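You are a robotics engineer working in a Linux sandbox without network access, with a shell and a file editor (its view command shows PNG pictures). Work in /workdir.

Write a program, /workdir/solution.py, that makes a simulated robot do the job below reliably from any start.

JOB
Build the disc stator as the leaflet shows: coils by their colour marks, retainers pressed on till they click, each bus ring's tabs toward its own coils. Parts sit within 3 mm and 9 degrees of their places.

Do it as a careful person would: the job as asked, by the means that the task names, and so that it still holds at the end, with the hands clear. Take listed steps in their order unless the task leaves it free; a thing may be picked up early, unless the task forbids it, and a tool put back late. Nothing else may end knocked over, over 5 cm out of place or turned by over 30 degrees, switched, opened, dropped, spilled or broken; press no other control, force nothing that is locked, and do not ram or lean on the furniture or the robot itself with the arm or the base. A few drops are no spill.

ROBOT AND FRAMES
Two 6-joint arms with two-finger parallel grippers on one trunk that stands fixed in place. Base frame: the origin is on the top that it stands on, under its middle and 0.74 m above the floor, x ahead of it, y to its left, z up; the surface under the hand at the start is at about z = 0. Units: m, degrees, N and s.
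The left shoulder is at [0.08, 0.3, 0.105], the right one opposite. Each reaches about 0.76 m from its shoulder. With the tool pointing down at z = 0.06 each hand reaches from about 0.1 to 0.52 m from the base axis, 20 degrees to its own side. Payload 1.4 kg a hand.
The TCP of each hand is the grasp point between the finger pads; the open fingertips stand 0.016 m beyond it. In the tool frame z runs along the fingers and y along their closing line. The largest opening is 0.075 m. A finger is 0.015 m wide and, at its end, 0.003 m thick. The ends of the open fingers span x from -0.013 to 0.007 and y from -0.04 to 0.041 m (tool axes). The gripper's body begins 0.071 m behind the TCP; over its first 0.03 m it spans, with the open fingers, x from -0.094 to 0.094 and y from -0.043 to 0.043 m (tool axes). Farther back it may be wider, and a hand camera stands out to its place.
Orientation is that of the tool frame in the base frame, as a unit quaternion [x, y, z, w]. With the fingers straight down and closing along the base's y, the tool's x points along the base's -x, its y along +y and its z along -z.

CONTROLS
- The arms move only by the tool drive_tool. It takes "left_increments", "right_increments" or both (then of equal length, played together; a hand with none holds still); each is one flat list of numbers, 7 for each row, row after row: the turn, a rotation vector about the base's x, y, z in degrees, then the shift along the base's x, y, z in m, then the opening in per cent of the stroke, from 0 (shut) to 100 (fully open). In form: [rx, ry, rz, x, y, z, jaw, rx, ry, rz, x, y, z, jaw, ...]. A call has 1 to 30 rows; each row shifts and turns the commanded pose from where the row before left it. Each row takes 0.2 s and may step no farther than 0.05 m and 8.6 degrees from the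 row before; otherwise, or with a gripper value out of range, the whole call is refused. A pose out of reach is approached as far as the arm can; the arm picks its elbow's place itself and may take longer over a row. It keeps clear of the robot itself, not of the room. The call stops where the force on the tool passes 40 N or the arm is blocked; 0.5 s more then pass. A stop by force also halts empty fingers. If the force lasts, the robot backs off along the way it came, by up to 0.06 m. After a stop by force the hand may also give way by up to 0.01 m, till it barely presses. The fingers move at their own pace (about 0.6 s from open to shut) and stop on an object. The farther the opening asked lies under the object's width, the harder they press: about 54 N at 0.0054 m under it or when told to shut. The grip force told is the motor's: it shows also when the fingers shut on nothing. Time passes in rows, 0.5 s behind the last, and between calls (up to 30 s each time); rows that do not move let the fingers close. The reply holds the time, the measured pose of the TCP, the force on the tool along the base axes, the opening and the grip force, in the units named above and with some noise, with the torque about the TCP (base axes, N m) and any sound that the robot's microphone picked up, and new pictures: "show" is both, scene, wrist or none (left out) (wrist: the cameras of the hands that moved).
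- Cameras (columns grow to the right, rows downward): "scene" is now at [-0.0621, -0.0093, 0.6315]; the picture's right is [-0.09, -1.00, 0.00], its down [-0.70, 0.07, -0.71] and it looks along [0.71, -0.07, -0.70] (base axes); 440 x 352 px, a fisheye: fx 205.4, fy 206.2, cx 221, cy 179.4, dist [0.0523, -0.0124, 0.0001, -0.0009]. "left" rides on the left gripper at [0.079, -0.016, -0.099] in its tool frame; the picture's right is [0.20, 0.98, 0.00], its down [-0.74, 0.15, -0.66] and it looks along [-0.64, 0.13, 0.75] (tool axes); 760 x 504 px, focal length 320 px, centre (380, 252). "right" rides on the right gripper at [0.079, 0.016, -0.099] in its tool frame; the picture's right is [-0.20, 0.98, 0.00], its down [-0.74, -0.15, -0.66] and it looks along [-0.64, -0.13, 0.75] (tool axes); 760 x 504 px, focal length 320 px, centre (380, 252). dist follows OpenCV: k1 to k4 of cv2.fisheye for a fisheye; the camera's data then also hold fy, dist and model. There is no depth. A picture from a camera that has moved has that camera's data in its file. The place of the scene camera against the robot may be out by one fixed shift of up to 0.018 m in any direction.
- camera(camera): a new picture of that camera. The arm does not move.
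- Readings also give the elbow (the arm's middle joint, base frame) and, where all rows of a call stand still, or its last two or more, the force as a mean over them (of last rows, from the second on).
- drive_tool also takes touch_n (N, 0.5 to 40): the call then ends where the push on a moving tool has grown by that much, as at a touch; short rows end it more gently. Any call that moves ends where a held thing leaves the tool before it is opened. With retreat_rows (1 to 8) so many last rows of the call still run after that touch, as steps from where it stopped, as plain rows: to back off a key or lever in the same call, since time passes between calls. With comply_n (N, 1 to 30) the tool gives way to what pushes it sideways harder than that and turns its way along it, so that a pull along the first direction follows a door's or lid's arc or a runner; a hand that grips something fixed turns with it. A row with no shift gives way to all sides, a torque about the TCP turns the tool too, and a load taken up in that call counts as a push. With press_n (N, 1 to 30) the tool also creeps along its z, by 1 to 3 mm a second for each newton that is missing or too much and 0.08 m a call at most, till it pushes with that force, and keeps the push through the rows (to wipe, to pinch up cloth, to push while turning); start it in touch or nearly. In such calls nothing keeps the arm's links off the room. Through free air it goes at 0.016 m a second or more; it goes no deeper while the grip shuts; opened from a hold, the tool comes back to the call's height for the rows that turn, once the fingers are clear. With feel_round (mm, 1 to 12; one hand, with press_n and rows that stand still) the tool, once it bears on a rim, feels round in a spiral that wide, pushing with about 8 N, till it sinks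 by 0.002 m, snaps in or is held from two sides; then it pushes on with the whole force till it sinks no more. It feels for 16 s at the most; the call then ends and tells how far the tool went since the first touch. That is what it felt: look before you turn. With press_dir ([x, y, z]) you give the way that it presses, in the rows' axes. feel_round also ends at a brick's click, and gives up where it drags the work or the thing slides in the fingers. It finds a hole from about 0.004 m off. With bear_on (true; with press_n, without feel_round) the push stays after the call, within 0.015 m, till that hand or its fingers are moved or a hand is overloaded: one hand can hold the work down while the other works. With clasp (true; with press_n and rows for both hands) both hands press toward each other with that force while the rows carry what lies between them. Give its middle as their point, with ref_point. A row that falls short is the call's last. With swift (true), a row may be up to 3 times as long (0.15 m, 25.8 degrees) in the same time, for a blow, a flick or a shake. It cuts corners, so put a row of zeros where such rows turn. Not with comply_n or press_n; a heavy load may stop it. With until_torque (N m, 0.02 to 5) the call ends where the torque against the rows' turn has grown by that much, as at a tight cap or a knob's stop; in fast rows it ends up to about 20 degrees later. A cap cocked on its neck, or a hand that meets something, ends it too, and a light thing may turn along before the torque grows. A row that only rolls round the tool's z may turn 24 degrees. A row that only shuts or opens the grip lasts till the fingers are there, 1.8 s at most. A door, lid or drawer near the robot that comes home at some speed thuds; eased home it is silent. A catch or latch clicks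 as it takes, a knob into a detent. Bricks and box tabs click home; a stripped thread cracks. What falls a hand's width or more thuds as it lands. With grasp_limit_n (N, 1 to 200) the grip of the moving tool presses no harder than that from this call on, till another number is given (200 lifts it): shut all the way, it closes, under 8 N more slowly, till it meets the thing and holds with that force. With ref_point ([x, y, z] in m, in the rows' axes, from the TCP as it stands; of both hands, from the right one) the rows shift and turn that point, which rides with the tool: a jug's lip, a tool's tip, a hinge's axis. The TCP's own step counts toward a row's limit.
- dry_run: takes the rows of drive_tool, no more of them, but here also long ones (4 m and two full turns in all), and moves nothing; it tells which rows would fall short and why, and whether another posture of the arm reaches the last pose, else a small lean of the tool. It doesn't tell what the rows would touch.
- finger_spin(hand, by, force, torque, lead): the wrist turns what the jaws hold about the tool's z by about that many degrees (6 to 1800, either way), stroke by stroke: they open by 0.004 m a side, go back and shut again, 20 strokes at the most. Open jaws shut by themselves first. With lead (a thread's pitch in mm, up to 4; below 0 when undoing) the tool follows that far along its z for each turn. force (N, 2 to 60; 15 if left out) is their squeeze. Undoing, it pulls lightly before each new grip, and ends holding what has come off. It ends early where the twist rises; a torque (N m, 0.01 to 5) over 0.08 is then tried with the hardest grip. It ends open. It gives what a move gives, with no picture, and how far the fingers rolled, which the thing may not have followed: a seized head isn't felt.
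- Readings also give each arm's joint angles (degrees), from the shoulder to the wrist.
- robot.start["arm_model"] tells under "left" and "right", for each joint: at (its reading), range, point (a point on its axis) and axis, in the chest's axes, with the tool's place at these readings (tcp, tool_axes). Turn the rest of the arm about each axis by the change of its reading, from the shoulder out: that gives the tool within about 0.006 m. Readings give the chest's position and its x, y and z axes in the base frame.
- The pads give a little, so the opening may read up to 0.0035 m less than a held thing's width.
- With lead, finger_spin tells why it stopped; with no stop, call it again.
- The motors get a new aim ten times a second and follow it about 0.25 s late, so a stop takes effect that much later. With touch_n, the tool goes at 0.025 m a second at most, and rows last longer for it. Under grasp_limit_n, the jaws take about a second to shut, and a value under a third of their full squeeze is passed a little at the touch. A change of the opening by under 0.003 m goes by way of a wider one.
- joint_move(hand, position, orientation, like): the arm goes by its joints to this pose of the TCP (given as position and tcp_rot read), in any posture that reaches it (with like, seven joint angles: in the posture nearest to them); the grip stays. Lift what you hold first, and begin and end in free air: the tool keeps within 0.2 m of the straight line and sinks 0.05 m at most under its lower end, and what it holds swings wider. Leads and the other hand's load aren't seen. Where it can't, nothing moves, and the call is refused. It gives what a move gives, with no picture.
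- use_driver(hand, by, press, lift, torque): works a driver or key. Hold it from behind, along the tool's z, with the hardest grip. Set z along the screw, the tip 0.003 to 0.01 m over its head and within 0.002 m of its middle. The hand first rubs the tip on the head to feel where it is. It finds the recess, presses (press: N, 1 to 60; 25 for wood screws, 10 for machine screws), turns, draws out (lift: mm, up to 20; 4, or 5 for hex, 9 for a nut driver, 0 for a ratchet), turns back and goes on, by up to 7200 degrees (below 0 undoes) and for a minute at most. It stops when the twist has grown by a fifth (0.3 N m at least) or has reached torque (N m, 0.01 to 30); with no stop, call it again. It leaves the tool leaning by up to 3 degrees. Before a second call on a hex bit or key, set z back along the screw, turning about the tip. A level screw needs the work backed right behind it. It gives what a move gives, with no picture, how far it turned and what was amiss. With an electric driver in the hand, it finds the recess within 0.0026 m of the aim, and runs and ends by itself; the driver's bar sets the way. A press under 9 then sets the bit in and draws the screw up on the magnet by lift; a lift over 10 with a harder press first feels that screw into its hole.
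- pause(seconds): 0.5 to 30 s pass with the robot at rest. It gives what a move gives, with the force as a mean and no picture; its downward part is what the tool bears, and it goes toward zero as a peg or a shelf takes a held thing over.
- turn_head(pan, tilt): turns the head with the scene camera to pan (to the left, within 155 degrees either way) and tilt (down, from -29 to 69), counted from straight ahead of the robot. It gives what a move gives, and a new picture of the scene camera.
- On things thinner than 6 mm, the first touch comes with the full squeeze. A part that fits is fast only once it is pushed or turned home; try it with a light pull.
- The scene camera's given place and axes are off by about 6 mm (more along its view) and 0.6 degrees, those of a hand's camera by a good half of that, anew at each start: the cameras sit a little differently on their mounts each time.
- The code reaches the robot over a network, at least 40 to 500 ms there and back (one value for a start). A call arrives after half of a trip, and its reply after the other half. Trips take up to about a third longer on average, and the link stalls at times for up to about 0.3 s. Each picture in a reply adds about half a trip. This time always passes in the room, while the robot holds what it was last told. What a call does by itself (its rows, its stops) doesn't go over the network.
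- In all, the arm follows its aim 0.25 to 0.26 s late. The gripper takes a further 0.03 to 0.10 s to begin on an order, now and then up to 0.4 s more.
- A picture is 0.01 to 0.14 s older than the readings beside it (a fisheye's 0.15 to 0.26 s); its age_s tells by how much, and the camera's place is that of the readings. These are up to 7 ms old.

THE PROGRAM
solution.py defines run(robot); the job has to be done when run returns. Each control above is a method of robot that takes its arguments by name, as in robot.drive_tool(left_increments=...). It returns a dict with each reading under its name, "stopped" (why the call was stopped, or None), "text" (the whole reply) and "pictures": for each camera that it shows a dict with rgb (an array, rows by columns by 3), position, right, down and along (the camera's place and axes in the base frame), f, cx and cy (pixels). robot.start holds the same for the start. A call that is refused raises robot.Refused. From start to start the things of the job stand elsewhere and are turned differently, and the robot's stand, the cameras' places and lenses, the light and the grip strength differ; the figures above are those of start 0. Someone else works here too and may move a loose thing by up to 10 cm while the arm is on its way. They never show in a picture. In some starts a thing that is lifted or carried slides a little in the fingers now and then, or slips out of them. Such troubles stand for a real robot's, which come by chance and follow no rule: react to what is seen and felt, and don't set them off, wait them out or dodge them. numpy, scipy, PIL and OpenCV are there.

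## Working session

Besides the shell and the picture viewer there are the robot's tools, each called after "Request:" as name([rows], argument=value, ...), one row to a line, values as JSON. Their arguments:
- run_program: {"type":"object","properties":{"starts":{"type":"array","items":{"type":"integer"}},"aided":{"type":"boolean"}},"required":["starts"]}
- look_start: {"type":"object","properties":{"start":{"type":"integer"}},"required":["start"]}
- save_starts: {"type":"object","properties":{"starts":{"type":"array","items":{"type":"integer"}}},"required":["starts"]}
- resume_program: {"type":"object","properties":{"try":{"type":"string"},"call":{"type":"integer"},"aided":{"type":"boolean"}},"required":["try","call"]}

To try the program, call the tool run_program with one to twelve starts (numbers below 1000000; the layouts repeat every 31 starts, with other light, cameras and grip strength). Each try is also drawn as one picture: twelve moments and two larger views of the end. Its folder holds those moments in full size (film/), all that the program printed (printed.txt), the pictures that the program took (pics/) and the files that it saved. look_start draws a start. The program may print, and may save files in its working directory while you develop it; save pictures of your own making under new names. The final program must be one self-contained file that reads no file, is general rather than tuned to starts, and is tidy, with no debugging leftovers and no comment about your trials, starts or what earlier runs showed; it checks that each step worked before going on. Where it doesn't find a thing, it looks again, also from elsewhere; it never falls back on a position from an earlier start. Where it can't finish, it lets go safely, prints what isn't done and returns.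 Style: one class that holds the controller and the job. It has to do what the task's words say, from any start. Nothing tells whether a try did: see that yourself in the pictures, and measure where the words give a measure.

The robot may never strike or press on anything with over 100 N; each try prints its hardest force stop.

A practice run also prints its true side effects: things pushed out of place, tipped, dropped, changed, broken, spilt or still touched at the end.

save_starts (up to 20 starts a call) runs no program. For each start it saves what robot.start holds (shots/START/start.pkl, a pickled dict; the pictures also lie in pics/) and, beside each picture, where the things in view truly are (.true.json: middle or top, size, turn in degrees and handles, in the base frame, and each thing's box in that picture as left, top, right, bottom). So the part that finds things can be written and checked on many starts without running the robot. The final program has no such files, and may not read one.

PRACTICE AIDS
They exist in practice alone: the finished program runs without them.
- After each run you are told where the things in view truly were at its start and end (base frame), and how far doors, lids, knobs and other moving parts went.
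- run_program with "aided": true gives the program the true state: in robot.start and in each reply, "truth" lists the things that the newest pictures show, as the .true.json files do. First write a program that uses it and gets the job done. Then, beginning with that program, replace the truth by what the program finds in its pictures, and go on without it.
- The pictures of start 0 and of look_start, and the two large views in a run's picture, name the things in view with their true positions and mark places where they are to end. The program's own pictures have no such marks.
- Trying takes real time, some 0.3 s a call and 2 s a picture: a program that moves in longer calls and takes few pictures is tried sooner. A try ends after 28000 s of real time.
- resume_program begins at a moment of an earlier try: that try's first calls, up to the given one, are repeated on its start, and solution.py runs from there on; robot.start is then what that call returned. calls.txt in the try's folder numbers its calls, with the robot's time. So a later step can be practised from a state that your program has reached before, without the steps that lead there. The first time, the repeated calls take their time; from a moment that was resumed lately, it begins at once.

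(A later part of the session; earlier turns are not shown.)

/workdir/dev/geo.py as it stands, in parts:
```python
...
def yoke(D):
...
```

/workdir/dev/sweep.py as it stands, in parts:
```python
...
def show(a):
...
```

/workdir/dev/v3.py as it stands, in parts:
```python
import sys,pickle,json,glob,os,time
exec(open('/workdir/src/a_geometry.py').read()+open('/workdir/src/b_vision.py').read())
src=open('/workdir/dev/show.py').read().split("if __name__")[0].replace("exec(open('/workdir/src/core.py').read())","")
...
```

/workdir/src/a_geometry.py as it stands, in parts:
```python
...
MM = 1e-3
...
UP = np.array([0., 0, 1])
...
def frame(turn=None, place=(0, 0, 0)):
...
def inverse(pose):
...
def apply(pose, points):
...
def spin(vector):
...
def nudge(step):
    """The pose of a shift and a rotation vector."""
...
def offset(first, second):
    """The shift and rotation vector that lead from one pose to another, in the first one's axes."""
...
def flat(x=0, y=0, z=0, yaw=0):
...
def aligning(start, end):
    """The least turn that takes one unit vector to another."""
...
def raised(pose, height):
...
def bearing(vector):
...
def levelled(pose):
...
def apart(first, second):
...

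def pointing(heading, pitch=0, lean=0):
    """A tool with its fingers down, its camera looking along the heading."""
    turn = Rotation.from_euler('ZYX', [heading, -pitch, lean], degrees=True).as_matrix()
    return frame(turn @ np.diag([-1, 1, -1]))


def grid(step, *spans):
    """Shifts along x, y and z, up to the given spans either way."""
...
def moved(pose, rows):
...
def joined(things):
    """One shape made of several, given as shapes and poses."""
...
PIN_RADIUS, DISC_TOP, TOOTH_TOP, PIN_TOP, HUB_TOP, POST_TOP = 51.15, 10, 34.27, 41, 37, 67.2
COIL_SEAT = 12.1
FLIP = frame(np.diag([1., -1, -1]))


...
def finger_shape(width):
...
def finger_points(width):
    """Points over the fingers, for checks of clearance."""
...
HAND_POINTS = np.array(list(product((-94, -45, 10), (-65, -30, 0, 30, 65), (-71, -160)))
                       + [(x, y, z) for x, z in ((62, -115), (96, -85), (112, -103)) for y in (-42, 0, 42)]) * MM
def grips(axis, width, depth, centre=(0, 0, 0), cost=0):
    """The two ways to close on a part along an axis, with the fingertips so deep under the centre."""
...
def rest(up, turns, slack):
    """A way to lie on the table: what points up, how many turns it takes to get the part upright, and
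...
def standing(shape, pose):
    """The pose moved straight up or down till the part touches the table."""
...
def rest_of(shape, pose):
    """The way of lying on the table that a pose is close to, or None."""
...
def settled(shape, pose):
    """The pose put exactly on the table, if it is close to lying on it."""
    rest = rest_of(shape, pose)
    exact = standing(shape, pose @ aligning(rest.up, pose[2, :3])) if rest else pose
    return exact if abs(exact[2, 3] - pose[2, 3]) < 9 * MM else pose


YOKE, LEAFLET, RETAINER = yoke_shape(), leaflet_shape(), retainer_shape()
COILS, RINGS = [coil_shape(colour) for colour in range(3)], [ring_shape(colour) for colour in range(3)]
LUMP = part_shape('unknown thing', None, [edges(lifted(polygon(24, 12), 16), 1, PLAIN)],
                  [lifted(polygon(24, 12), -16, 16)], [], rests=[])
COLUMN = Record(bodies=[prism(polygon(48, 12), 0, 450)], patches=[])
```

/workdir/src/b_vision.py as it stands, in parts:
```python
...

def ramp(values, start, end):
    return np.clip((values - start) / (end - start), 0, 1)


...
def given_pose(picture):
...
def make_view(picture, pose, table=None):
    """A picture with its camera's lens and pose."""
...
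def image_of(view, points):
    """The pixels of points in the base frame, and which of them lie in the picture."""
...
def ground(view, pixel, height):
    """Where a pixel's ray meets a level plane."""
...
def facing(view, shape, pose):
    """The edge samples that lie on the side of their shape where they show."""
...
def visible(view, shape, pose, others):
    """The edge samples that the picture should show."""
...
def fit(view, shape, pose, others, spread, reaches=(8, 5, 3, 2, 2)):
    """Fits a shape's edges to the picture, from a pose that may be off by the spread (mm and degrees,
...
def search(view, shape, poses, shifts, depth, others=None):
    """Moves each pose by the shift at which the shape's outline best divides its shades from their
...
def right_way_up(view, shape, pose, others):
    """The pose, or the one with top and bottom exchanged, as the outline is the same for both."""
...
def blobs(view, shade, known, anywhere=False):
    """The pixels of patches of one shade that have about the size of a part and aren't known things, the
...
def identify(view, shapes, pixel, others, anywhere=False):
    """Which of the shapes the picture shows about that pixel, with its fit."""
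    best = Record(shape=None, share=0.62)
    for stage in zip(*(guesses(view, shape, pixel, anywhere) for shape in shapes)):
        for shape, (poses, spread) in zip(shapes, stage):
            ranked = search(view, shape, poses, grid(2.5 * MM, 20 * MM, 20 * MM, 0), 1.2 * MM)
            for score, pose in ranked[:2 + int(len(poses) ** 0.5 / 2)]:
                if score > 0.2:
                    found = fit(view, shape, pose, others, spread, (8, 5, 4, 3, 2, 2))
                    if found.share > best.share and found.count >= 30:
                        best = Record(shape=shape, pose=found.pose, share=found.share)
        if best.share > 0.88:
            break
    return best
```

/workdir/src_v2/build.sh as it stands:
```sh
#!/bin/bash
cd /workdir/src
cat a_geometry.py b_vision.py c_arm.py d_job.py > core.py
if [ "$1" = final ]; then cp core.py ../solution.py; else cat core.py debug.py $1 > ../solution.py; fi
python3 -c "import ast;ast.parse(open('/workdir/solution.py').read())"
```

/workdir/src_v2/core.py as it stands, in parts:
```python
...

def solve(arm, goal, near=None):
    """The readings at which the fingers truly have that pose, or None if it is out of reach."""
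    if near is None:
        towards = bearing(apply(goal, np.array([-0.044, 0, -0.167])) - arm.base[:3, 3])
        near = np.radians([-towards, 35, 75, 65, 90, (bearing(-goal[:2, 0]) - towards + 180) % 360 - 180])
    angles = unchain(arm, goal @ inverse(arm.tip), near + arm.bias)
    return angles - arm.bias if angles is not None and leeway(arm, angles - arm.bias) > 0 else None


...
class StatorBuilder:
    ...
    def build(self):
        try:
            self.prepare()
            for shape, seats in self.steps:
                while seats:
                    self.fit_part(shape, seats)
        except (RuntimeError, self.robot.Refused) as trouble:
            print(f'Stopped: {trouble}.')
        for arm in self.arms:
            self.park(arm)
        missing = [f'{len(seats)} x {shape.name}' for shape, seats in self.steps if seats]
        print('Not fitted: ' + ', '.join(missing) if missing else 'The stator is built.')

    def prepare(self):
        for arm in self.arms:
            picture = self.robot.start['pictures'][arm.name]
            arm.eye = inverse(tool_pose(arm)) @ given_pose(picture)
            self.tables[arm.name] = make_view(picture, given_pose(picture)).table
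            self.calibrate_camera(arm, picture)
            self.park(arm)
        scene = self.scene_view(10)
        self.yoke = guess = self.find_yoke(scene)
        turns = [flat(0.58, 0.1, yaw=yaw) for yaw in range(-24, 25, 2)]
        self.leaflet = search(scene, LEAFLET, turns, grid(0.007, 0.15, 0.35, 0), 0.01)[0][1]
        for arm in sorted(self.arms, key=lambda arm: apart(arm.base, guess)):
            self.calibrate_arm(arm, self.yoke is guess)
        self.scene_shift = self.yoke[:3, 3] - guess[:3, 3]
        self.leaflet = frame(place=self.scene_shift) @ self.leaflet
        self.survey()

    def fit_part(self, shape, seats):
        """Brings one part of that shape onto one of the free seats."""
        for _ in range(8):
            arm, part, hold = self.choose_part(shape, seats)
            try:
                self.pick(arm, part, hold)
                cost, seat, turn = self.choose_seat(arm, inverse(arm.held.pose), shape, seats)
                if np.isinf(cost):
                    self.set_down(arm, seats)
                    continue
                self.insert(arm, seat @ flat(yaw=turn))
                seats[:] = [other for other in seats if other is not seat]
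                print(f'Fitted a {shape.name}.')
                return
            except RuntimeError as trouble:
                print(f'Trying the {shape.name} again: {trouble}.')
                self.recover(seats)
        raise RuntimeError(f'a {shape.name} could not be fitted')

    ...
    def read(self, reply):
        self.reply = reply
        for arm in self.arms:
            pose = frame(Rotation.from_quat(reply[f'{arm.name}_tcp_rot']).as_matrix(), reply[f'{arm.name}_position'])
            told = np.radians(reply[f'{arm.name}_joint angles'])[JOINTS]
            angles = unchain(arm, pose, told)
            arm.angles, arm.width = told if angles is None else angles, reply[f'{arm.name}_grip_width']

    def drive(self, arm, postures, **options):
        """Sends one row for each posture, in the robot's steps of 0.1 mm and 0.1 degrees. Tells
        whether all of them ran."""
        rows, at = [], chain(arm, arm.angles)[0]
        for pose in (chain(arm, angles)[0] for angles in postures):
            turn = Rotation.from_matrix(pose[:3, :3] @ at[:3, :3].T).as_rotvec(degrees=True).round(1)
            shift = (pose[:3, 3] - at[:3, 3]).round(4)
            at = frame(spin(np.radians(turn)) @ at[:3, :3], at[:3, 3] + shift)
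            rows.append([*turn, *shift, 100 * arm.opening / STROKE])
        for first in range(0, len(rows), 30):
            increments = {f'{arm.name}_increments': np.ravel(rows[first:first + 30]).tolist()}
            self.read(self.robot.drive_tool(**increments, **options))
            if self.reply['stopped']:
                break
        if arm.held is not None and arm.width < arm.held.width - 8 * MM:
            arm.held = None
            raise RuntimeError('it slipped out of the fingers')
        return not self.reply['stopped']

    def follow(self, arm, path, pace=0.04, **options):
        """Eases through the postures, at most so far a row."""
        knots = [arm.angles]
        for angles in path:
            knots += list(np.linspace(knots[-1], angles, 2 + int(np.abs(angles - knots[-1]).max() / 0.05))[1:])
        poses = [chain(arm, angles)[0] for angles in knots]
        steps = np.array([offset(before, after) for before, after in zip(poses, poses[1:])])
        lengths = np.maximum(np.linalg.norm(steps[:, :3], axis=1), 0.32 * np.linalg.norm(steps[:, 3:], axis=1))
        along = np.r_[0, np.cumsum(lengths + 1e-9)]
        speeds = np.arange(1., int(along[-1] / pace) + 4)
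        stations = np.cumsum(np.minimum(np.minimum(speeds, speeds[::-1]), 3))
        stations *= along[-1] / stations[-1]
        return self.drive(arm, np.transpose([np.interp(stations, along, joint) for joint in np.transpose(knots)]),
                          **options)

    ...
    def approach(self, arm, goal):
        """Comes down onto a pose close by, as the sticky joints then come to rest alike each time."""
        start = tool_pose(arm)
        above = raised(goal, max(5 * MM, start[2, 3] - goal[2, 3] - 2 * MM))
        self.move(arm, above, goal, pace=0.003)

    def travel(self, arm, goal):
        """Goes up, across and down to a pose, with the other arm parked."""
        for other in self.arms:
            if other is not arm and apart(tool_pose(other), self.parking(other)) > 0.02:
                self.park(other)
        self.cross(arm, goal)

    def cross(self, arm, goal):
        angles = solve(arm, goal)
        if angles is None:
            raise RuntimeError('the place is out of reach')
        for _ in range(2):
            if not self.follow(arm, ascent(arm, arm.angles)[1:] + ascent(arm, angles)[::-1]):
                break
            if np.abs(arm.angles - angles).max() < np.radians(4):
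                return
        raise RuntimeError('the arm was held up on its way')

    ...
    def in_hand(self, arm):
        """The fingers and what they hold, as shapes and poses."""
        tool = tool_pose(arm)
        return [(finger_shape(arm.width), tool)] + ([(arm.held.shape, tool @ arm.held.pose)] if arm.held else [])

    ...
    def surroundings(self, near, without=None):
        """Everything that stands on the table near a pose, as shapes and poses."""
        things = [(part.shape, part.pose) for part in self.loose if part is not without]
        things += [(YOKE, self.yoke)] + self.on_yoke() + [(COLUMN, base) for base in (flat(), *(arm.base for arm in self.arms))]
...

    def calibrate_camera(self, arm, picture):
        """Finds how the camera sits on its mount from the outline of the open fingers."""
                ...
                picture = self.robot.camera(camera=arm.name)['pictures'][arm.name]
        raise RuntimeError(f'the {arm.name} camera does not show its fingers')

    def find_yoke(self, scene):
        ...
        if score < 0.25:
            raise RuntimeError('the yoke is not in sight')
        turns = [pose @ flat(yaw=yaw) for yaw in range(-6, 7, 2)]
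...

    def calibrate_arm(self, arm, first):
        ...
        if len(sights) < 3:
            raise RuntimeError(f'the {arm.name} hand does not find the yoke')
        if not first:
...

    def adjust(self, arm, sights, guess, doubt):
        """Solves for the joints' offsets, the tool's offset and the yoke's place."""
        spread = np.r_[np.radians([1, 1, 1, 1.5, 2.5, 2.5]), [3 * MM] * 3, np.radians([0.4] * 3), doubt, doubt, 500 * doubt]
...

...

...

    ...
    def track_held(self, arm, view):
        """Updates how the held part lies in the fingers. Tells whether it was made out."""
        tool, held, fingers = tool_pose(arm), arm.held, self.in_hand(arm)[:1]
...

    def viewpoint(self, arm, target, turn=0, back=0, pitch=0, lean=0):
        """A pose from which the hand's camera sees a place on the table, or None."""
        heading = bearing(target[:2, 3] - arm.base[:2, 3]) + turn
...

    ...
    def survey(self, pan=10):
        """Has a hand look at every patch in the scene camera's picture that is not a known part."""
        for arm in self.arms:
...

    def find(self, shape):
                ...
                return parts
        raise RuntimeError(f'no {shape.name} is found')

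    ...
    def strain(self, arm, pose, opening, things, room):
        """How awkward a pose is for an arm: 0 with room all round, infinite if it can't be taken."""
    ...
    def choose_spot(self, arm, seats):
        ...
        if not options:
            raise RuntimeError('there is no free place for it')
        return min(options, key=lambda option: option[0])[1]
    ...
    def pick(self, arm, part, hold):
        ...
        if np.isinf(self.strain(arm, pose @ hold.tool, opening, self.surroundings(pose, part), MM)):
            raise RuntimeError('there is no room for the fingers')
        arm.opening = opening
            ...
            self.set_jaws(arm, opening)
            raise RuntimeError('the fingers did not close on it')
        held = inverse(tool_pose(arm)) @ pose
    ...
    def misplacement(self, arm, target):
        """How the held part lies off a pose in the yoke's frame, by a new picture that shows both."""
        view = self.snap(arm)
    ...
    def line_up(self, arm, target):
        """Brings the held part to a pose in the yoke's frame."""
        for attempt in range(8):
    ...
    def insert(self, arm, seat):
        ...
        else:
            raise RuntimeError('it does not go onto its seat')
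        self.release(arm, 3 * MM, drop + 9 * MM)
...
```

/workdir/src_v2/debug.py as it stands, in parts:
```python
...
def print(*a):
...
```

```bash
cd /workdir/src; cat > c_arm.py <<'EOF'

# ---------------------------------------------------------------- arms

JOINTS = [0, 1, 3, 4, 5, 6]
STROKE = 0.075
CRUISE, RADII = 0.11, (0.2, 0.38)       # the height and the distances from its base at which a hand travels
HOVER = 0.04                            # how far over its grip a hand looks at a part
CARRY = 0.07                            # a part's height over the place where it is to be set down
PLAY = 0.012                            # how much wider than a part the fingers come down on it
PITCHES = (0, 12, -15, 24, -30, 34, -38, 43, -43)
TURN_COST = 40                          # what each turn weighs that a part needs to get upright


def describe_arm(start, name):
    """An arm's model and state. Shift, bias and tip correct the model at its base, joints and tool.
    Mount and eye are the camera in the tool's frame, as it is told and as it is."""
    model, chest = start['arm_model'][name], np.array(start['chest position'])
    axes, points = np.array(model['axis'])[JOINTS], np.array(model['point'])[JOINTS] + chest
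    limits = np.radians(model['range'])[JOINTS] + np.radians([2, -2])
    limits[2, 0] = np.radians(30)
    home = np.radians(model['at'])[JOINTS]
    mount = inverse(read_pose(start, name)) @ given_pose(start['pictures'][name])
    return Record(name=name, axes=axes / np.linalg.norm(axes, axis=1, keepdims=True), points=points, home=home,
                  tool=frame(Rotation.from_matrix(np.transpose(model['tool_axes'])).as_matrix(), model['tcp'] + chest),
                  base=flat(*points[0, :2]), side=np.sign(points[0, 1]), limits=limits, shift=flat(), bias=np.zeros(6),
                  tip=flat(), mount=mount, eye=mount, angles=home, width=STROKE, opening=STROKE, held=None)


def read_pose(reply, name):
    return frame(Rotation.from_quat(reply[f'{name}_tcp_rot']).as_matrix(), reply[f'{name}_position'])


def chain(arm, angles):
    """The uncorrected model's tool pose, with the joints' axes and points."""
    pose, axes, points = np.eye(4), [], []
    for axis, point, angle in zip(arm.axes, arm.points, angles - arm.home):
        axes.append(pose[:3, :3] @ axis)
        points.append(apply(pose, point))
        turn = spin(axis * angle)
        pose = pose @ frame(turn, point - turn @ point)
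    return pose @ arm.tool, np.array(axes), np.array(points)


def unchain(arm, goal, angles):
    """The angles near the given ones at which the uncorrected model has that pose, or None."""
    for _ in range(14):
        pose, axes, points = chain(arm, angles)
        turn = Rotation.from_matrix(goal[:3, :3] @ pose[:3, :3].T).as_rotvec()
        error = np.r_[goal[:3, 3] - pose[:3, 3], 0.2 * turn]
        if np.linalg.norm(error) < 1e-5:
            return angles
        jacobian = np.c_[np.cross(axes, pose[:3, 3] - points), 0.2 * axes].T
        step = np.linalg.solve(jacobian.T @ jacobian + 1e-6 * np.eye(6), jacobian.T @ error)
        angles = angles + step * min(1, 0.5 / np.abs(step).max())
    return None


def tool_pose(arm, angles=None):
    """Where the fingers truly are at these readings."""
    return arm.shift @ chain(arm, (arm.angles if angles is None else angles) + arm.bias)[0] @ arm.tip


def solve(arm, goal, near=None):
    """The readings at which the fingers truly have that pose, or None if it is out of reach."""
    wrist = apply(goal, np.array([-0.044, 0, -0.167])) - arm.base[:3, 3]
    if np.linalg.norm(wrist[:2]) > 0.62:
        return None
    if near is None:
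        near = np.radians([-bearing(wrist), 35, 75, 65, 90, (bearing(-goal[:2, 0]) - bearing(wrist) + 180) % 360 - 180])
    angles = unchain(arm, inverse(arm.shift) @ goal @ inverse(arm.tip), near + arm.bias)
    return angles - arm.bias if angles is not None and leeway(arm, angles - arm.bias) > 0 else None


def leeway(arm, angles):
    """How many degrees the joint that is nearest to a limit has left."""
    return np.degrees(np.minimum(angles - arm.limits[:, 0], arm.limits[:, 1] - angles).min())


def ascent(arm, angles, height):
    """The postures that lead up, as steeply as the arm can, to where a hand travels."""
    pose, path = tool_pose(arm, angles), [angles]
    for _ in range(70):
        out = pose[:3, 3] * (1, 1, 0) - arm.base[:3, 3]
        radius = np.linalg.norm(out)
        low, aside = pose[2, 3] < height - 0.005, not RADII[0] <= radius <= RADII[1]
        across = frame(place=out / radius * (0.01 if radius < RADII[0] else -0.01)) @ pose
        upright = pose @ nudge(0.05 / (np.hypot(*pose[2, :2]) + 1e-9) * np.r_[0, 0, 0, pose[2, 1], -pose[2, 0], 0])
        steps = (low, raised(pose, 0.01)), (aside, across), ((low or aside) and pose[2, 2] > -0.998, upright), (low, across)
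        for pose in (step for wanted, step in steps if wanted):
            angles = solve(arm, pose, path[-1])
            if angles is not None:
                path.append(angles)
                break
        else:
            break
    return path


def route(arm, goal):
    """The postures that lead up, across and down to the given one."""
    hang = apply(arm.held.pose, arm.held.shape.corners)[:, 2].max() if arm.held else 0
    height = CRUISE + max(0, hang - 0.03)
    up, down = ascent(arm, arm.angles, height), ascent(arm, goal, height)
    for angles in np.linspace(up[-1], down[-1], 8)[1:-1]:
        pose = tool_pose(arm, angles)
        higher = solve(arm, raised(pose, max(0, height - 0.005 - pose[2, 3])), angles)
        up.append(angles if higher is None else higher)
    return up[1:] + down[::-1]


def backed(tool, distance):
    """A tool's pose moved up, square to the fingers' closing line."""
    up = UP - tool[:3, 1] * tool[2, 1]
    return frame(place=distance * up / np.linalg.norm(up)) @ tool


def grip_pose(pose, way, pitch):
    """The tool in the frame of a part that lies so, for one of its grips and a forward pitch of the fingers."""
    upright = pose[2, 2] > 0.9
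    ahead = np.cross(way.axis, UP if upright else pose[2, :3])
    ahead /= np.linalg.norm(ahead)
    aim, depth = (np.interp(pitch, (-30, 0, 30), (-6, -1.5, 6)), way.depth) if upright else (0, 4 * MM)
    tool = pointing(0, pitch)
    tip = apply(tool, np.array([[-5.9, 0, 16], [6, 0, 16], [aim, 0, 16]]) * MM)
    return (frame(np.c_[ahead, way.axis, np.cross(ahead, way.axis)], way.centre)
            @ flat(-tip[2, 0], z=-depth - tip[:2, 2].min()) @ tool)


def headroom(tool, opening):
    """How far the hand keeps over the table."""
    return min(apply(tool, finger_points(opening))[:, 2].min(), apply(tool, HAND_POINTS)[:, 2].min() - 3 * MM)


def clearance(points, things):
    """How far the points keep from the things, at the least."""
    gaps = [(apply(inverse(pose), points) @ planes[:, :3].T + planes[:, 3]).max(1).min()
            for shape, pose in things for planes in shape.bodies]
    return min(gaps, default=1)


def landings(shape, tool, width):
    """The poses in which a part so held can be let go on the table, each with the pose that it then tips
    into; the best first."""
    options, back = [], -tool[:3, 2]
    for way, share in product(shape.rests + [rest(back, 3, 0)], (0, 0.5, 1)):
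        pitch = np.degrees(np.arccos(np.clip(way.up @ back, -1, 1)))
        slack = min(share * way.slack, pitch)
        if pitch - slack <= 44 and (slack > 0 or share == 0):
            up = spin(offset(flat(), aligning(way.up, back))[3:] * slack / max(pitch, 1e-6)) @ way.up
            pose = standing(shape, aligning(up, UP))
            if headroom(pose @ tool, width + PLAY) > MM:
                options.append(Record(pose=pose, final=standing(shape, pose @ aligning(way.up, up)),
                                      cost=TURN_COST * way.turns + (pitch - slack) / 6 + slack / 4))
    return sorted(options, key=lambda option: option.cost)
EOF
cat > d_job.py <<'EOF'

# ---------------------------------------------------------------- the job

class StatorBuilder:
    """Finds the parts, fits them to the yoke one by one and checks each. An action that goes wrong
    raises RuntimeError; the next one is then chosen from what the cameras show."""

    def __init__(self, robot):
        self.robot = robot
        self.arms = [describe_arm(robot.start, name) for name in ('left', 'right')]
        self.read(robot.start)
        self.tables = {}        # the table's colour as each camera sees it
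        self.yoke = self.leaflet = None
        self.scene_shift = flat()
        self.stator = YOKE      # the yoke's shape with the parts that are on their seats
        self.loose = []         # the other things on the table, in the base frame
        self.lost = None        # where a part was when it got away
        self.missed = []        # the tool's poses at which the present part could not be gripped
        self.shifts = 0         # how often the present part has been set down
        self.seat_costs = {}
        teeth = [flat(yaw=60 * k) @ flat(PIN_RADIUS * MM) for k in range(6)]
        seats = [(COILS[k % 3], teeth[k], COIL_SEAT) for k in (0, 3, 1, 4, 2, 5)]
        seats += [(RETAINER, tooth, TOOTH_TOP) for tooth in teeth]
        seats += [(RINGS[colour], flat(yaw=60 * colour), HUB_TOP + 8 * colour) for colour in range(3)]
        self.seats = [Record(shape=shape, pose=raised(place, height * MM + shape.half)) for shape, place, height in seats]

    def build(self):
        try:
            self.prepare()
            while self.seats:
                self.fit_next()
        except (RuntimeError, LookupError, self.robot.Refused) as trouble:
            print(f'Stopped: {trouble}.')
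        for arm in self.arms:
            with suppress(RuntimeError, self.robot.Refused):
                if arm.held:
                    self.set_down(arm)
            with suppress(RuntimeError, self.robot.Refused):
                self.park(arm)
        print('Not fitted: ' + ', '.join(seat.shape.name for seat in self.seats) if self.seats else 'The stator is built.')

    def prepare(self):
        for arm in self.arms:
            self.calibrate_camera(arm)
            self.park(arm)
        scene = self.scene_view()
        guess = self.find_yoke(scene)
        turns = [flat(0.58, 0.1, yaw=yaw) for yaw in range(-24, 25, 2)]
        self.leaflet = search(scene, LEAFLET, turns, grid(0.007, 0.15, 0.35, 0), 0.01)[0][1]
        places = [self.calibrate_arm(arm, guess) for arm in self.arms]
        middle = np.mean(places, axis=0)
        for arm, place in zip(self.arms, places):
            arm.shift = frame(place=middle - place)
        self.scene_shift = frame(place=middle - guess[:3, 3])
        self.yoke, self.leaflet = frame(self.yoke[:3, :3], middle), self.scene_shift @ self.leaflet
        self.survey()

    def fit_next(self):
        """Works on till one more part is on its seat."""
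        shape, count = self.seats[0].shape, len(self.seats)
        self.missed, self.shifts = [], 0
        for _ in range(40):
            try:
                self.advance(shape)
            except RuntimeError as trouble:
                print(f'Planning afresh for a {shape.name}: {trouble}.')
            if len(self.seats) < count:
                print(f'Fitted a {shape.name}.')
                return
        raise RuntimeError(f'a {shape.name} could not be fitted')

    def advance(self, shape):
        """Takes the next action that brings a part of that shape nearer to a seat."""
        self.seat_costs = {}
        arm = next((arm for arm in self.arms if arm.held), None)
        if arm is None:
            self.find(shape)
            if self.free(shape):
                self.pick(*self.choose_part(shape))
            return
        seat = self.choose_seat(arm, arm.held.shape, inverse(arm.held.pose))
        if arm.held.shape is shape and arm.held.tries < 2 and np.isfinite(seat.cost):
            arm.held.tries += 1
            self.insert(arm, seat.seat, seat.pose)
        else:
            self.set_down(arm)

    def free(self, shape):
        return [seat for seat in self.seats if seat.shape is shape]

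    def spare(self, shape):
        return [part for part in self.loose if part.shape is shape]

    # ------------------------------------------------------------ motion

    def read(self, reply):
        self.reply = reply
        for arm in self.arms:
            told = np.radians(reply[f'{arm.name}_joint angles'])[JOINTS]
            angles = unchain(arm, read_pose(reply, arm.name), told)
            arm.angles, arm.width = told if angles is None else angles, reply[f'{arm.name}_grip_width']

    def drive(self, arm, postures, **options):
        """Sends one row for each posture, in the robot's steps of 0.1 mm and 0.1 degrees. Tells
        whether all of them ran."""
        rows, at = [], chain(arm, arm.angles)[0]
        for pose in (chain(arm, angles)[0] for angles in postures):
            turn = Rotation.from_matrix(pose[:3, :3] @ at[:3, :3].T).as_rotvec(degrees=True).round(1)
            shift = (pose[:3, 3] - at[:3, 3]).round(4)
            at = frame(spin(np.radians(turn)) @ at[:3, :3], at[:3, 3] + shift)
            rows.append([*turn, *shift, 100 * arm.opening / STROKE])
        for first in range(0, len(rows), 30):
            increments = {f'{arm.name}_increments': np.ravel(rows[first:first + 30]).tolist()}
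            self.read(self.robot.drive_tool(**increments, **options))
            if arm.held and (arm.width < arm.held.width - 12 * MM or 'left the tool' in self.reply['text']):
                self.lost, arm.held = tool_pose(arm), None
                self.set_jaws(arm, STROKE)
                raise RuntimeError('it slipped out of the fingers')
            if self.reply['stopped']:
                return False
        return True

    def follow(self, arm, path, pace=0.04, **options):
        """Eases through the postures, at most so far a row."""
        knots = [arm.angles]
        for angles in path:
            knots += list(np.linspace(knots[-1], angles, 2 + int(np.abs(angles - knots[-1]).max() / 0.05))[1:])
        poses = [chain(arm, angles)[0] for angles in knots]
        steps = np.array([offset(before, after) for before, after in zip(poses, poses[1:])])
        lengths = np.maximum(np.linalg.norm(steps[:, :3], axis=1), 0.32 * np.linalg.norm(steps[:, 3:], axis=1))
        along = np.r_[0, np.cumsum(lengths + 1e-9)]
        speeds = np.arange(1., int(along[-1] / pace) + 4)
        stations = np.cumsum(np.minimum(np.minimum(speeds, speeds[::-1]), 3))
        stations *= along[-1] / stations[-1]
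        return self.drive(arm, np.transpose([np.interp(stations, along, joint) for joint in np.transpose(knots)]),
                          **options)

    def move(self, arm, *goals, pace=0.01, **options):
        """Goes straight from pose to pose, as far as they are in reach. Tells whether nothing stopped it."""
        path = [arm.angles]
        for pose in (start @ nudge(share * offset(start, goal)) for start, goal in zip((tool_pose(arm),) + goals, goals)
                     for share in np.linspace(0, 1, 2 + int(distance(start, goal) / 0.005))[1:]):
            angles = solve(arm, pose, path[-1], -1.5)
            if angles is None:
                break
            path.append(angles)
        return self.follow(arm, path, pace, **options)

    def approach(self, arm, goal):
        """Comes down onto a pose close by, as the sticky joints then come to rest alike each time."""
        above = backed(goal, max(5 * MM, tool_pose(arm)[2, 3] - goal[2, 3] - 2 * MM))
        return self.move(arm, above, goal, pace=0.003, touch_n=12)

    def travel(self, arm, goal):
        """Goes up, across and down to a pose, with the other arm parked."""
        for other in self.arms:
            if other is not arm:
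                self.park(other)
        self.cross(arm, goal)

    def cross(self, arm, goal):
        angles = solve(arm, goal)
        if angles is None:
            raise RuntimeError('the place is out of reach')
        for _ in range(3):
            if self.follow(arm, route(arm, angles)) and np.abs(arm.angles - angles).max() < np.radians(4):
                return
            if self.reply['stopped'] and 'left the tool' not in self.reply['text']:
                break
        raise RuntimeError('the arm was held up on its way')

    def park(self, arm):
        goal = arm.base @ flat(yaw=40 * arm.side) @ flat(0.21, z=0.13) @ pointing(0)
        if distance(tool_pose(arm), goal) > 0.04:
            self.cross(arm, goal)

    def set_jaws(self, arm, opening):
        arm.opening = min(opening, STROKE)
        self.drive(arm, [arm.angles] * 3)

    # ------------------------------------------------------------ calibration

    def calibrate_camera(self, arm):
        """Finds how the camera sits on its mount from the outline of the open fingers, over another
        background if need be."""
        picture, fingers = self.robot.start['pictures'][arm.name], finger_shape(arm.width)
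        self.tables[arm.name] = make_view(picture, given_pose(picture)).table
        for heading in (30, -20, 60, 0):
            view = make_view(picture, arm.mount, self.tables[arm.name])
            guess = search(view, fingers, [flat()], grid(1.5 * MM, 12 * MM, 12 * MM, 12 * MM), MM)[0][1]
            found = fit(view, fingers, guess, [], (5, 5, 5, 0.25, 0.25, 0.25))
            if found.share > 0.85:
                arm.eye = inverse(found.pose) @ arm.mount
                return
            self.cross(arm, arm.base @ flat(yaw=heading * arm.side) @ flat(0.24, z=0.14) @ pointing(0))
            picture = self.robot.camera(camera=arm.name)['pictures'][arm.name]
        raise RuntimeError(f'the {arm.name} camera does not show its fingers')

    def find_yoke(self, scene):
        turns = [flat(0.33, 0.05, yaw=yaw) for yaw in range(0, 180, 10)]
        for pan in (-15, 35, 10):
            score, pose = search(scene, YOKE, turns, grid(0.008, 0.22, 0.4, 0), 0.007)[0]
            if score > 0.25:
                turns = [pose @ flat(yaw=yaw) for yaw in range(-6, 7, 2)]
                return search(scene, YOKE, turns, grid(0.002, 0.01, 0.01, 0), 0.005)[0][1]
            scene = self.scene_view(pan)
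        raise LookupError('the yoke is not in sight')

    def calibrate_arm(self, arm, guess):
        """Fits the errors of an arm's readings to views of the yoke from several postures. Gives the
        yoke's place as that arm has it."""
        sights, self.yoke = [], guess
        for turn, back, pitch, lean in ((0, 0.02, 0, 0), (55, 0.1, 10, 0), (95, 0.02, 0, 8), (0, 0.14, 5, -8),
                                        (-55, 0.08, 0, 8), (-95, 0.02, 0, -8), (-20, 0.06, 20, 0), (25, -0.03, 0, 0)):
            pose = self.viewpoint(arm, self.yoke, turn, back, pitch, lean)
            if pose is not None:
                with suppress(RuntimeError):
                    self.travel(arm, pose)
                view = self.snap(arm)
                found = self.seek_yoke(view, self.in_hand(arm), 0.06, 5)
                if found.share > 0.6 and found.count > 60:
                    sights.append((arm.angles, inverse(view.pose) @ found.pose, found.information))
                    self.adjust(arm, sights, guess)
        if len(sights) < 2:
            raise LookupError(f'the {arm.name} hand does not find the yoke')
        return self.yoke[:3, 3]

    def adjust(self, arm, sights, guess):
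        """Solves for the joints' offsets, the tool's offset and the yoke's place."""
        spread = np.r_[np.radians([1, 1, 1, 1.5, 2.5, 2.5]), [3 * MM] * 3, np.radians([0.4] * 3), 0.015, 0.015, 8]
        play = np.diag(np.r_[[0.6 * MM] * 3, np.radians([0.12] * 3)] ** 2)
        weights = [np.linalg.inv(np.linalg.cholesky(np.linalg.inv(information + np.eye(6)) + play))
                   for _, _, information in sights]

        def misfit(scaled):
            values = scaled * spread
            arm.bias, arm.tip = values[:6], arm.eye @ nudge(values[6:12]) @ inverse(arm.eye)
            self.yoke = guess @ flat(*values[12:14], yaw=values[14])
            return np.concatenate([weight @ offset(tool_pose(arm, angles) @ arm.eye @ seen, self.yoke)
                                   for weight, (angles, seen, _) in zip(weights, sights)] + [scaled])

        return misfit(least_squares(misfit, np.zeros(15), loss='soft_l1', f_scale=2).x)

    # ------------------------------------------------------------ looking

    def snap(self, arm):
        picture = self.robot.camera(camera=arm.name)['pictures'][arm.name]
        angles = unchain(arm, given_pose(picture) @ inverse(arm.mount), arm.angles)
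        arm.angles = arm.angles if angles is None else angles
        return make_view(picture, tool_pose(arm) @ arm.eye, self.tables[arm.name])

    def scene_view(self, pan=10):
        picture = self.robot.turn_head(pan=pan, tilt=58)['pictures']['scene']
        view = make_view(picture, self.scene_shift @ given_pose(picture), self.tables.get('scene'))
        self.tables['scene'] = view.table
        return view

    def in_hand(self, arm):
        """The fingers and what they hold, as shapes and poses."""
        tool = tool_pose(arm)
        return [(finger_shape(arm.width), tool)] + ([(arm.held.shape, tool @ arm.held.pose)] if arm.held else [])

    def known(self, without=None):
        """The things on the table whose shapes are known, with their poses."""
        parts = [(part.shape, part.pose) for part in self.loose if part is not without and part.shape is not LUMP]
        return parts + [(self.stator, self.yoke), (LEAFLET, self.leaflet)]

    def obstacles(self, near, without=None):
        """Everything that stands on the table near a pose, as shapes and poses."""
        things = [(part.shape, self.grounded(part)) for part in self.loose if part is not without]
        things += [(self.stator, levelled(self.yoke)), (COLUMN, flat())] + [(COLUMN, arm.base) for arm in self.arms]
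        return [(shape, pose) for shape, pose in things if apart(pose, near) < 0.25] + [(LEAFLET, self.leaflet)]

    def grounded(self, part):
        """A loose part's pose without the error in height and tilt of the view that showed it."""
        return part.pose if apart(part.pose, self.yoke) < YOKE_RADIUS else settled(part.shape, part.pose)

    def seek_yoke(self, view, others, span, tilt):
        turns = [levelled(self.yoke) @ flat(yaw=yaw) for yaw in range(-12, 13, 4)]
        guess = search(view, self.stator, turns, grid(0.003, span, span, 0), 0.003, others)[0][1]
        return fit(view, self.stator, guess, others, (10, 10, 3 * tilt, tilt, tilt, 5), (14, 10, 8, 5, 3, 2, 2))

    def track_yoke(self, arm, view):
        """Updates the yoke's pose to what this view shows. Tells whether it was made out."""
        found = fit(view, self.stator, levelled(self.yoke), self.in_hand(arm), (4, 4, 3, 0.8, 0.8, 1.5))
        if found.share < 0.65:
            found = self.seek_yoke(view, self.in_hand(arm), 0.11, 2)
        if found.share > 0.6 and found.count >= 40:
            self.yoke = found.pose
        return self.yoke is found.pose

    def track_held(self, arm, view):
        """Updates how the held part lies in the fingers. Tells whether it was made out."""
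        tool, held, fingers = tool_pose(arm), arm.held, self.in_hand(arm)[:1]
        found = fit(view, held.shape, tool @ held.pose, fingers, (0.7, 0.7, 0.7, 1, 1, 2))
        if found.share < 0.75:
            tip = flat(z=0.012)
            turns = [tool @ tip @ nudge([0, 0, 0, 0, pivot, 0]) @ inverse(tip) @ held.pose
                     for pivot in np.radians(np.arange(-42, 43, 6))]
            shifts = grid(1.5 * MM, 12 * MM, 1.5 * MM, 12 * MM) @ tool[:3, :3].T
            fits = [fit(view, held.shape, pose, fingers, (5, 5, 5, 10, 10, 10))
                    for _, pose in search(view, held.shape, turns, shifts, 1.2 * MM, fingers)[:4]]
            found = max(fits + [found], key=lambda entry: entry.count * entry.share)
        if found.share > 0.55:
            held.pose = inverse(tool) @ found.pose
        return found.share > 0.55

    def viewpoint(self, arm, target, turn=0, back=0, pitch=0, lean=0):
        """A pose from which the hand's camera sees a place on the table, or None."""
        heading = bearing(target[:2, 3] - arm.base[:2, 3]) + turn
        for farther, pitched in product(np.arange(0, 0.25, 0.03), (pitch, pitch + 12)):
            pose = flat(*target[:2, 3], CRUISE, heading) @ flat(-back - farther) @ pointing(0, pitched, lean)
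            if strain(arm, pose, [STROKE], self.obstacles(pose), 0.012) < 2:
                return pose
        return None

    def look_at(self, target, turn=0, sought=None):
        """Looks at a place with the nearer hand, from the given side if it can."""
        for arm, more in product(sorted(self.arms, key=lambda arm: apart(arm.base, target)), (0, 40, -40, 80, -80, 120, -120)):
            pose = self.viewpoint(arm, target, turn + more)
            if pose is not None:
                arm.opening = STROKE
                with suppress(RuntimeError):
                    self.travel(arm, pose)
                self.notice(arm, self.snap(arm), sought)
                return

    def notice(self, arm, view, sought=None):
        """Updates all that a hand's view shows. A sought shape is also looked for on top of other things."""
        found = fit(view, LEAFLET, self.leaflet, self.in_hand(arm), (15, 15, 0.5, 0.2, 0.2, 3), (20, 10, 4, 2))
        if found.count >= 12 and found.share > 0.7:
            self.leaflet = levelled(found.pose)
        tracked = self.shows(arm, view, self.stator, self.yoke, 0.25, 0.15) and self.track_yoke(arm, view)
        for seat in self.free(sought) if tracked and sought is not RETAINER else []:
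            self.check(arm, view, seat)
        for part in list(self.loose):
            if part.view is not view and self.shows(arm, view, part.shape, self.grounded(part), 0.35, 0.4, part):
                self.review(arm, view, part)
        for shapes in (*zip(COILS, RINGS), [RETAINER]):
            anywhere = any(shape is sought for shape in shapes)
            self.discover(arm, view, shapes, anywhere, 0 if anywhere and tracked else YOKE_RADIUS + 0.012)

    def shows(self, arm, view, shape, pose, reach, share, part=None):
        """Whether a view is near enough to a thing and has at least that share of its outline in sight."""
        others = self.in_hand(arm) + [thing for thing in self.known(part) if thing[0] is not shape or part]
        return apart(pose, view.pose) < reach and len(visible(view, shape, pose, others)) > share * len(facing(view, shape, pose))

    def review(self, arm, view, part):
        """Measures a known part anew, or forgets it if it is no longer there."""
        shape, pose = part.shape, self.grounded(part)
        self.forget(part)
        if shape is not LUMP:
            others = self.in_hand(arm) + self.known()
            found = max((fit(view, shape, start, others, (5, 5, 4, 2, 2, 5)) for start in (pose, part.pose)),
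                        key=lambda entry: entry.share)
            if found.share < 0.8:
                again = identify(view, [shape], image_of(view, pose[None, :3, 3])[0][0], others, pose is part.pose)
                found = again if again.shape and again.share > found.share + 0.05 else found
            if found.share > SURE:
                self.record(shape, right_way_up(view, shape, found.pose, others), view)

    def discover(self, arm, view, shapes, anywhere, keep_off):
        """Identifies the patches of one shade that aren't known things, as far as they keep off the yoke."""
        tried = []
        for _ in range(12):
            others = self.in_hand(arm) + self.known()
            places = ((pixel, flat(*ground(view, pixel, 0.012))) for pixel in blobs(view, shapes[0].shade, others, anywhere))
            pixel, place = next(((pixel, place) for pixel, place in places
                                 if apart(place, view.pose) < 0.35 and apart(place, self.yoke) >= keep_off
                                 and all(np.linalg.norm(pixel - other) > 8 for other in tried)), (None, None))
            if pixel is None:
                return
            tried.append(pixel)
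            found = identify(view, shapes, pixel, others, anywhere)
            if found.shape and apart(found.pose, self.yoke) >= keep_off - 0.005:
                self.record(found.shape, right_way_up(view, found.shape, found.pose, others), view)
            elif apart(place, self.yoke) > 0.125 and all(apart(place, part.pose) > 0.045 for part in self.loose):
                self.loose.append(Record(shape=LUMP, pose=standing(LUMP, levelled(place)), view=view))

    def record(self, shape, pose, view=None):
        """Notes a loose part, in place of what was thought to lie there."""
        self.loose = [part for part in self.loose
                      if apart(part.pose, pose) > (0.05 if part.shape is LUMP else 0.022 * (part.shape.shade == shape.shade))]
        self.loose.append(Record(shape=shape, pose=pose, view=view))

    def forget(self, part):
        self.loose = [other for other in self.loose if other is not part]

    def survey(self):
        """Has a hand look at every patch in the scene camera's picture that is not a known part."""
        for arm in self.arms:
            self.park(arm)
        scene, fixed = self.scene_view(), self.known()[-2:]
        hints = [(flat(*ground(scene, pixel, 0.012)), shade) for shade in range(4) for pixel in blobs(scene, shade, fixed)]
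        for place, shade in sorted(hints, key=lambda hint: -hint[0][1, 3]):
            if (min(apart(place, arm.base) for arm in self.arms) < 0.7 and place[0, 3] > 0
                    and apart(place, self.yoke) > YOKE_RADIUS + 0.008
                    and all(part.shape.shade != shade or apart(part.pose, place) > 0.03 for part in self.loose)):
                self.look_at(place)

    def find(self, shape):
        """Looks again, and from elsewhere, till a part is known for each free seat of that shape."""
        def lacking():
            return len(self.spare(shape)) < len(self.free(shape))

        if lacking() and self.lost is not None:
            self.look_at(self.lost, 0, shape)
        if lacking():
            self.survey()
        places = [part.pose for part in self.spare(LUMP)] + [self.yoke] + [self.lost] * (self.lost is not None)
        sweep = [(arm.base @ flat(yaw=heading * arm.side) @ flat(radius), 0)
                 for radius, heading in product((0.3, 0.45, 0.17), (40, 0, 75, -40, -80)) for arm in self.arms]
        for place, turn in [(place, turn) for turn in (0, 80, -80) for place in places] + sweep:
            if lacking():
                self.look_at(place, turn, shape)
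        self.lost = None
        if lacking() and not self.spare(shape):
            raise LookupError(f'no {shape.name} is found')

    # ------------------------------------------------------------ planning

    def choose_seat(self, arm, shape, tool):
        """The free seat, and the part's pose on it, that an arm reaches best with its tool so on the part."""
        best = Record(cost=np.inf)
        if tool[2, 2] < -np.cos(np.radians(27)) and abs(tool[:3, 1] @ shape.grips[0].axis) > 0.9 * (shape.repeat == 360):
            things, widths = self.obstacles(self.yoke), (shape.grips[0].width, shape.grips[0].width + 6 * MM)
            for seat, turn in product(self.free(shape), range(0, 360, shape.repeat)):
                if best.cost > 0.5:
                    pose = seat.pose @ flat(yaw=turn)
                    lift = shape.entry + shape.half + 12 * MM - pose[2, 3]
                    cost = stroke_strain(arm, levelled(self.yoke) @ pose @ tool, lift, widths, things, 2.8 * MM)
                    best = Record(cost=cost, seat=seat, pose=pose) if cost < best.cost else best
        return best

    def seat_cost(self, arm, shape, tool):
        """The cost of the best seat, which is the same for all holds that the part's symmetry makes alike."""
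        tool = flat(yaw=-((bearing(tool[:2, 1]) + 1) // shape.repeat * shape.repeat)) @ tool
        key = arm.name, shape.name, *tool.round(3).ravel()
        if key not in self.seat_costs:
            self.seat_costs[key] = self.choose_seat(arm, shape, tool).cost + 3 * apart(arm.base, self.yoke)
        return self.seat_costs[key]

    def best_hold(self, arm, shape, pose, bound, part=None, detours=True):
        """The hold on a part lying so that leads to a seat most easily, if any costs less than the bound.
        A detour is a hold by which the part is first set down elsewhere, or turned."""
        best, things, lying = Record(cost=bound, tool=None), self.obstacles(pose, part), rest_of(shape, pose)
        detour = 12 * (1 + self.shifts) if detours else np.inf
        least = detour + TURN_COST * (lying.turns - 1) if lying and lying.turns else 0
        stubs = [(Record(bodies=shape.bodies[1:]), flat())]
        for pitch, way in product(PITCHES, shape.grips):
            cost = abs(pitch) / 6 + way.cost
            if cost + least >= best.cost or abs(pose[2, :3] @ way.axis) > 0.6:
                continue
            tool = grip_pose(pose, way, pitch)
            if clearance(apply(tool, finger_points(way.width + PLAY)), stubs) > MM:
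                cost += stroke_strain(arm, pose @ tool, HOVER, [way.width + PLAY], things, 0.008)
                cost += 15 * sum(alike(pose @ tool, other, 0.015, 10) for other in self.missed)
                if cost + least < best.cost:
                    onward = self.seat_cost(arm, shape, tool)
                    if onward > detour and cost + detour < best.cost:
                        onward = min([onward] + [detour + option.cost for option in landings(shape, tool, way.width)])
                    best = Record(cost=cost + onward, tool=tool, width=way.width) if cost + onward < best.cost else best
        return best

    def choose_part(self, shape):
        """The arm, the part and the hold that lead to a seat most easily. A part that has fallen on the
        yoke comes first; if none can be gripped, what lies in the way is moved."""
        wanted = sorted(self.spare(shape), key=lambda part: apart(part.pose, self.yoke))
        strays = [part for part in wanted if apart(part.pose, self.yoke) < YOKE_RADIUS + shape.radius / 2]
        others = [part for part in self.loose if part.shape is not LUMP and part.shape is not shape
                  and any(apart(part.pose, one.pose) < 0.09 for one in wanted)]
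        for parts in (strays, wanted, others):
            best = None, None, Record(cost=np.inf)
            for part, arm in sorted(product(parts, self.arms), key=lambda pair: apart(pair[0].pose, pair[1].base)):
                hold = self.best_hold(arm, part.shape, self.grounded(part), best[2].cost - 0.5, part)
                best = best if hold.tool is None else (arm, part, hold)
            if best[0]:
                return best
        self.look_at(wanted[0].pose, np.random.uniform(-90, 90), shape)
        raise RuntimeError('no hand can grip it where it lies')

    def is_bare(self, place, shape, margin):
        return apart(place, self.yoke) > YOKE_RADIUS + shape.radius + margin and all(
            apart(place, part.pose) > part.shape.radius + shape.radius + margin for part in self.loose)

    def choose_spot(self, arm):
        """A free place for the held part from which the way to a seat is short: the pose in which it is
        let go, and the one in which it then lies."""
        shape, tool = arm.held.shape, inverse(arm.held.pose)
        fitter = min(self.arms, key=lambda one: min(self.seat_cost(one, shape, grip_pose(flat(), way, pitch)) + abs(pitch) / 6
                                                    for way, pitch in product(shape.grips[:2], PITCHES[:3])))
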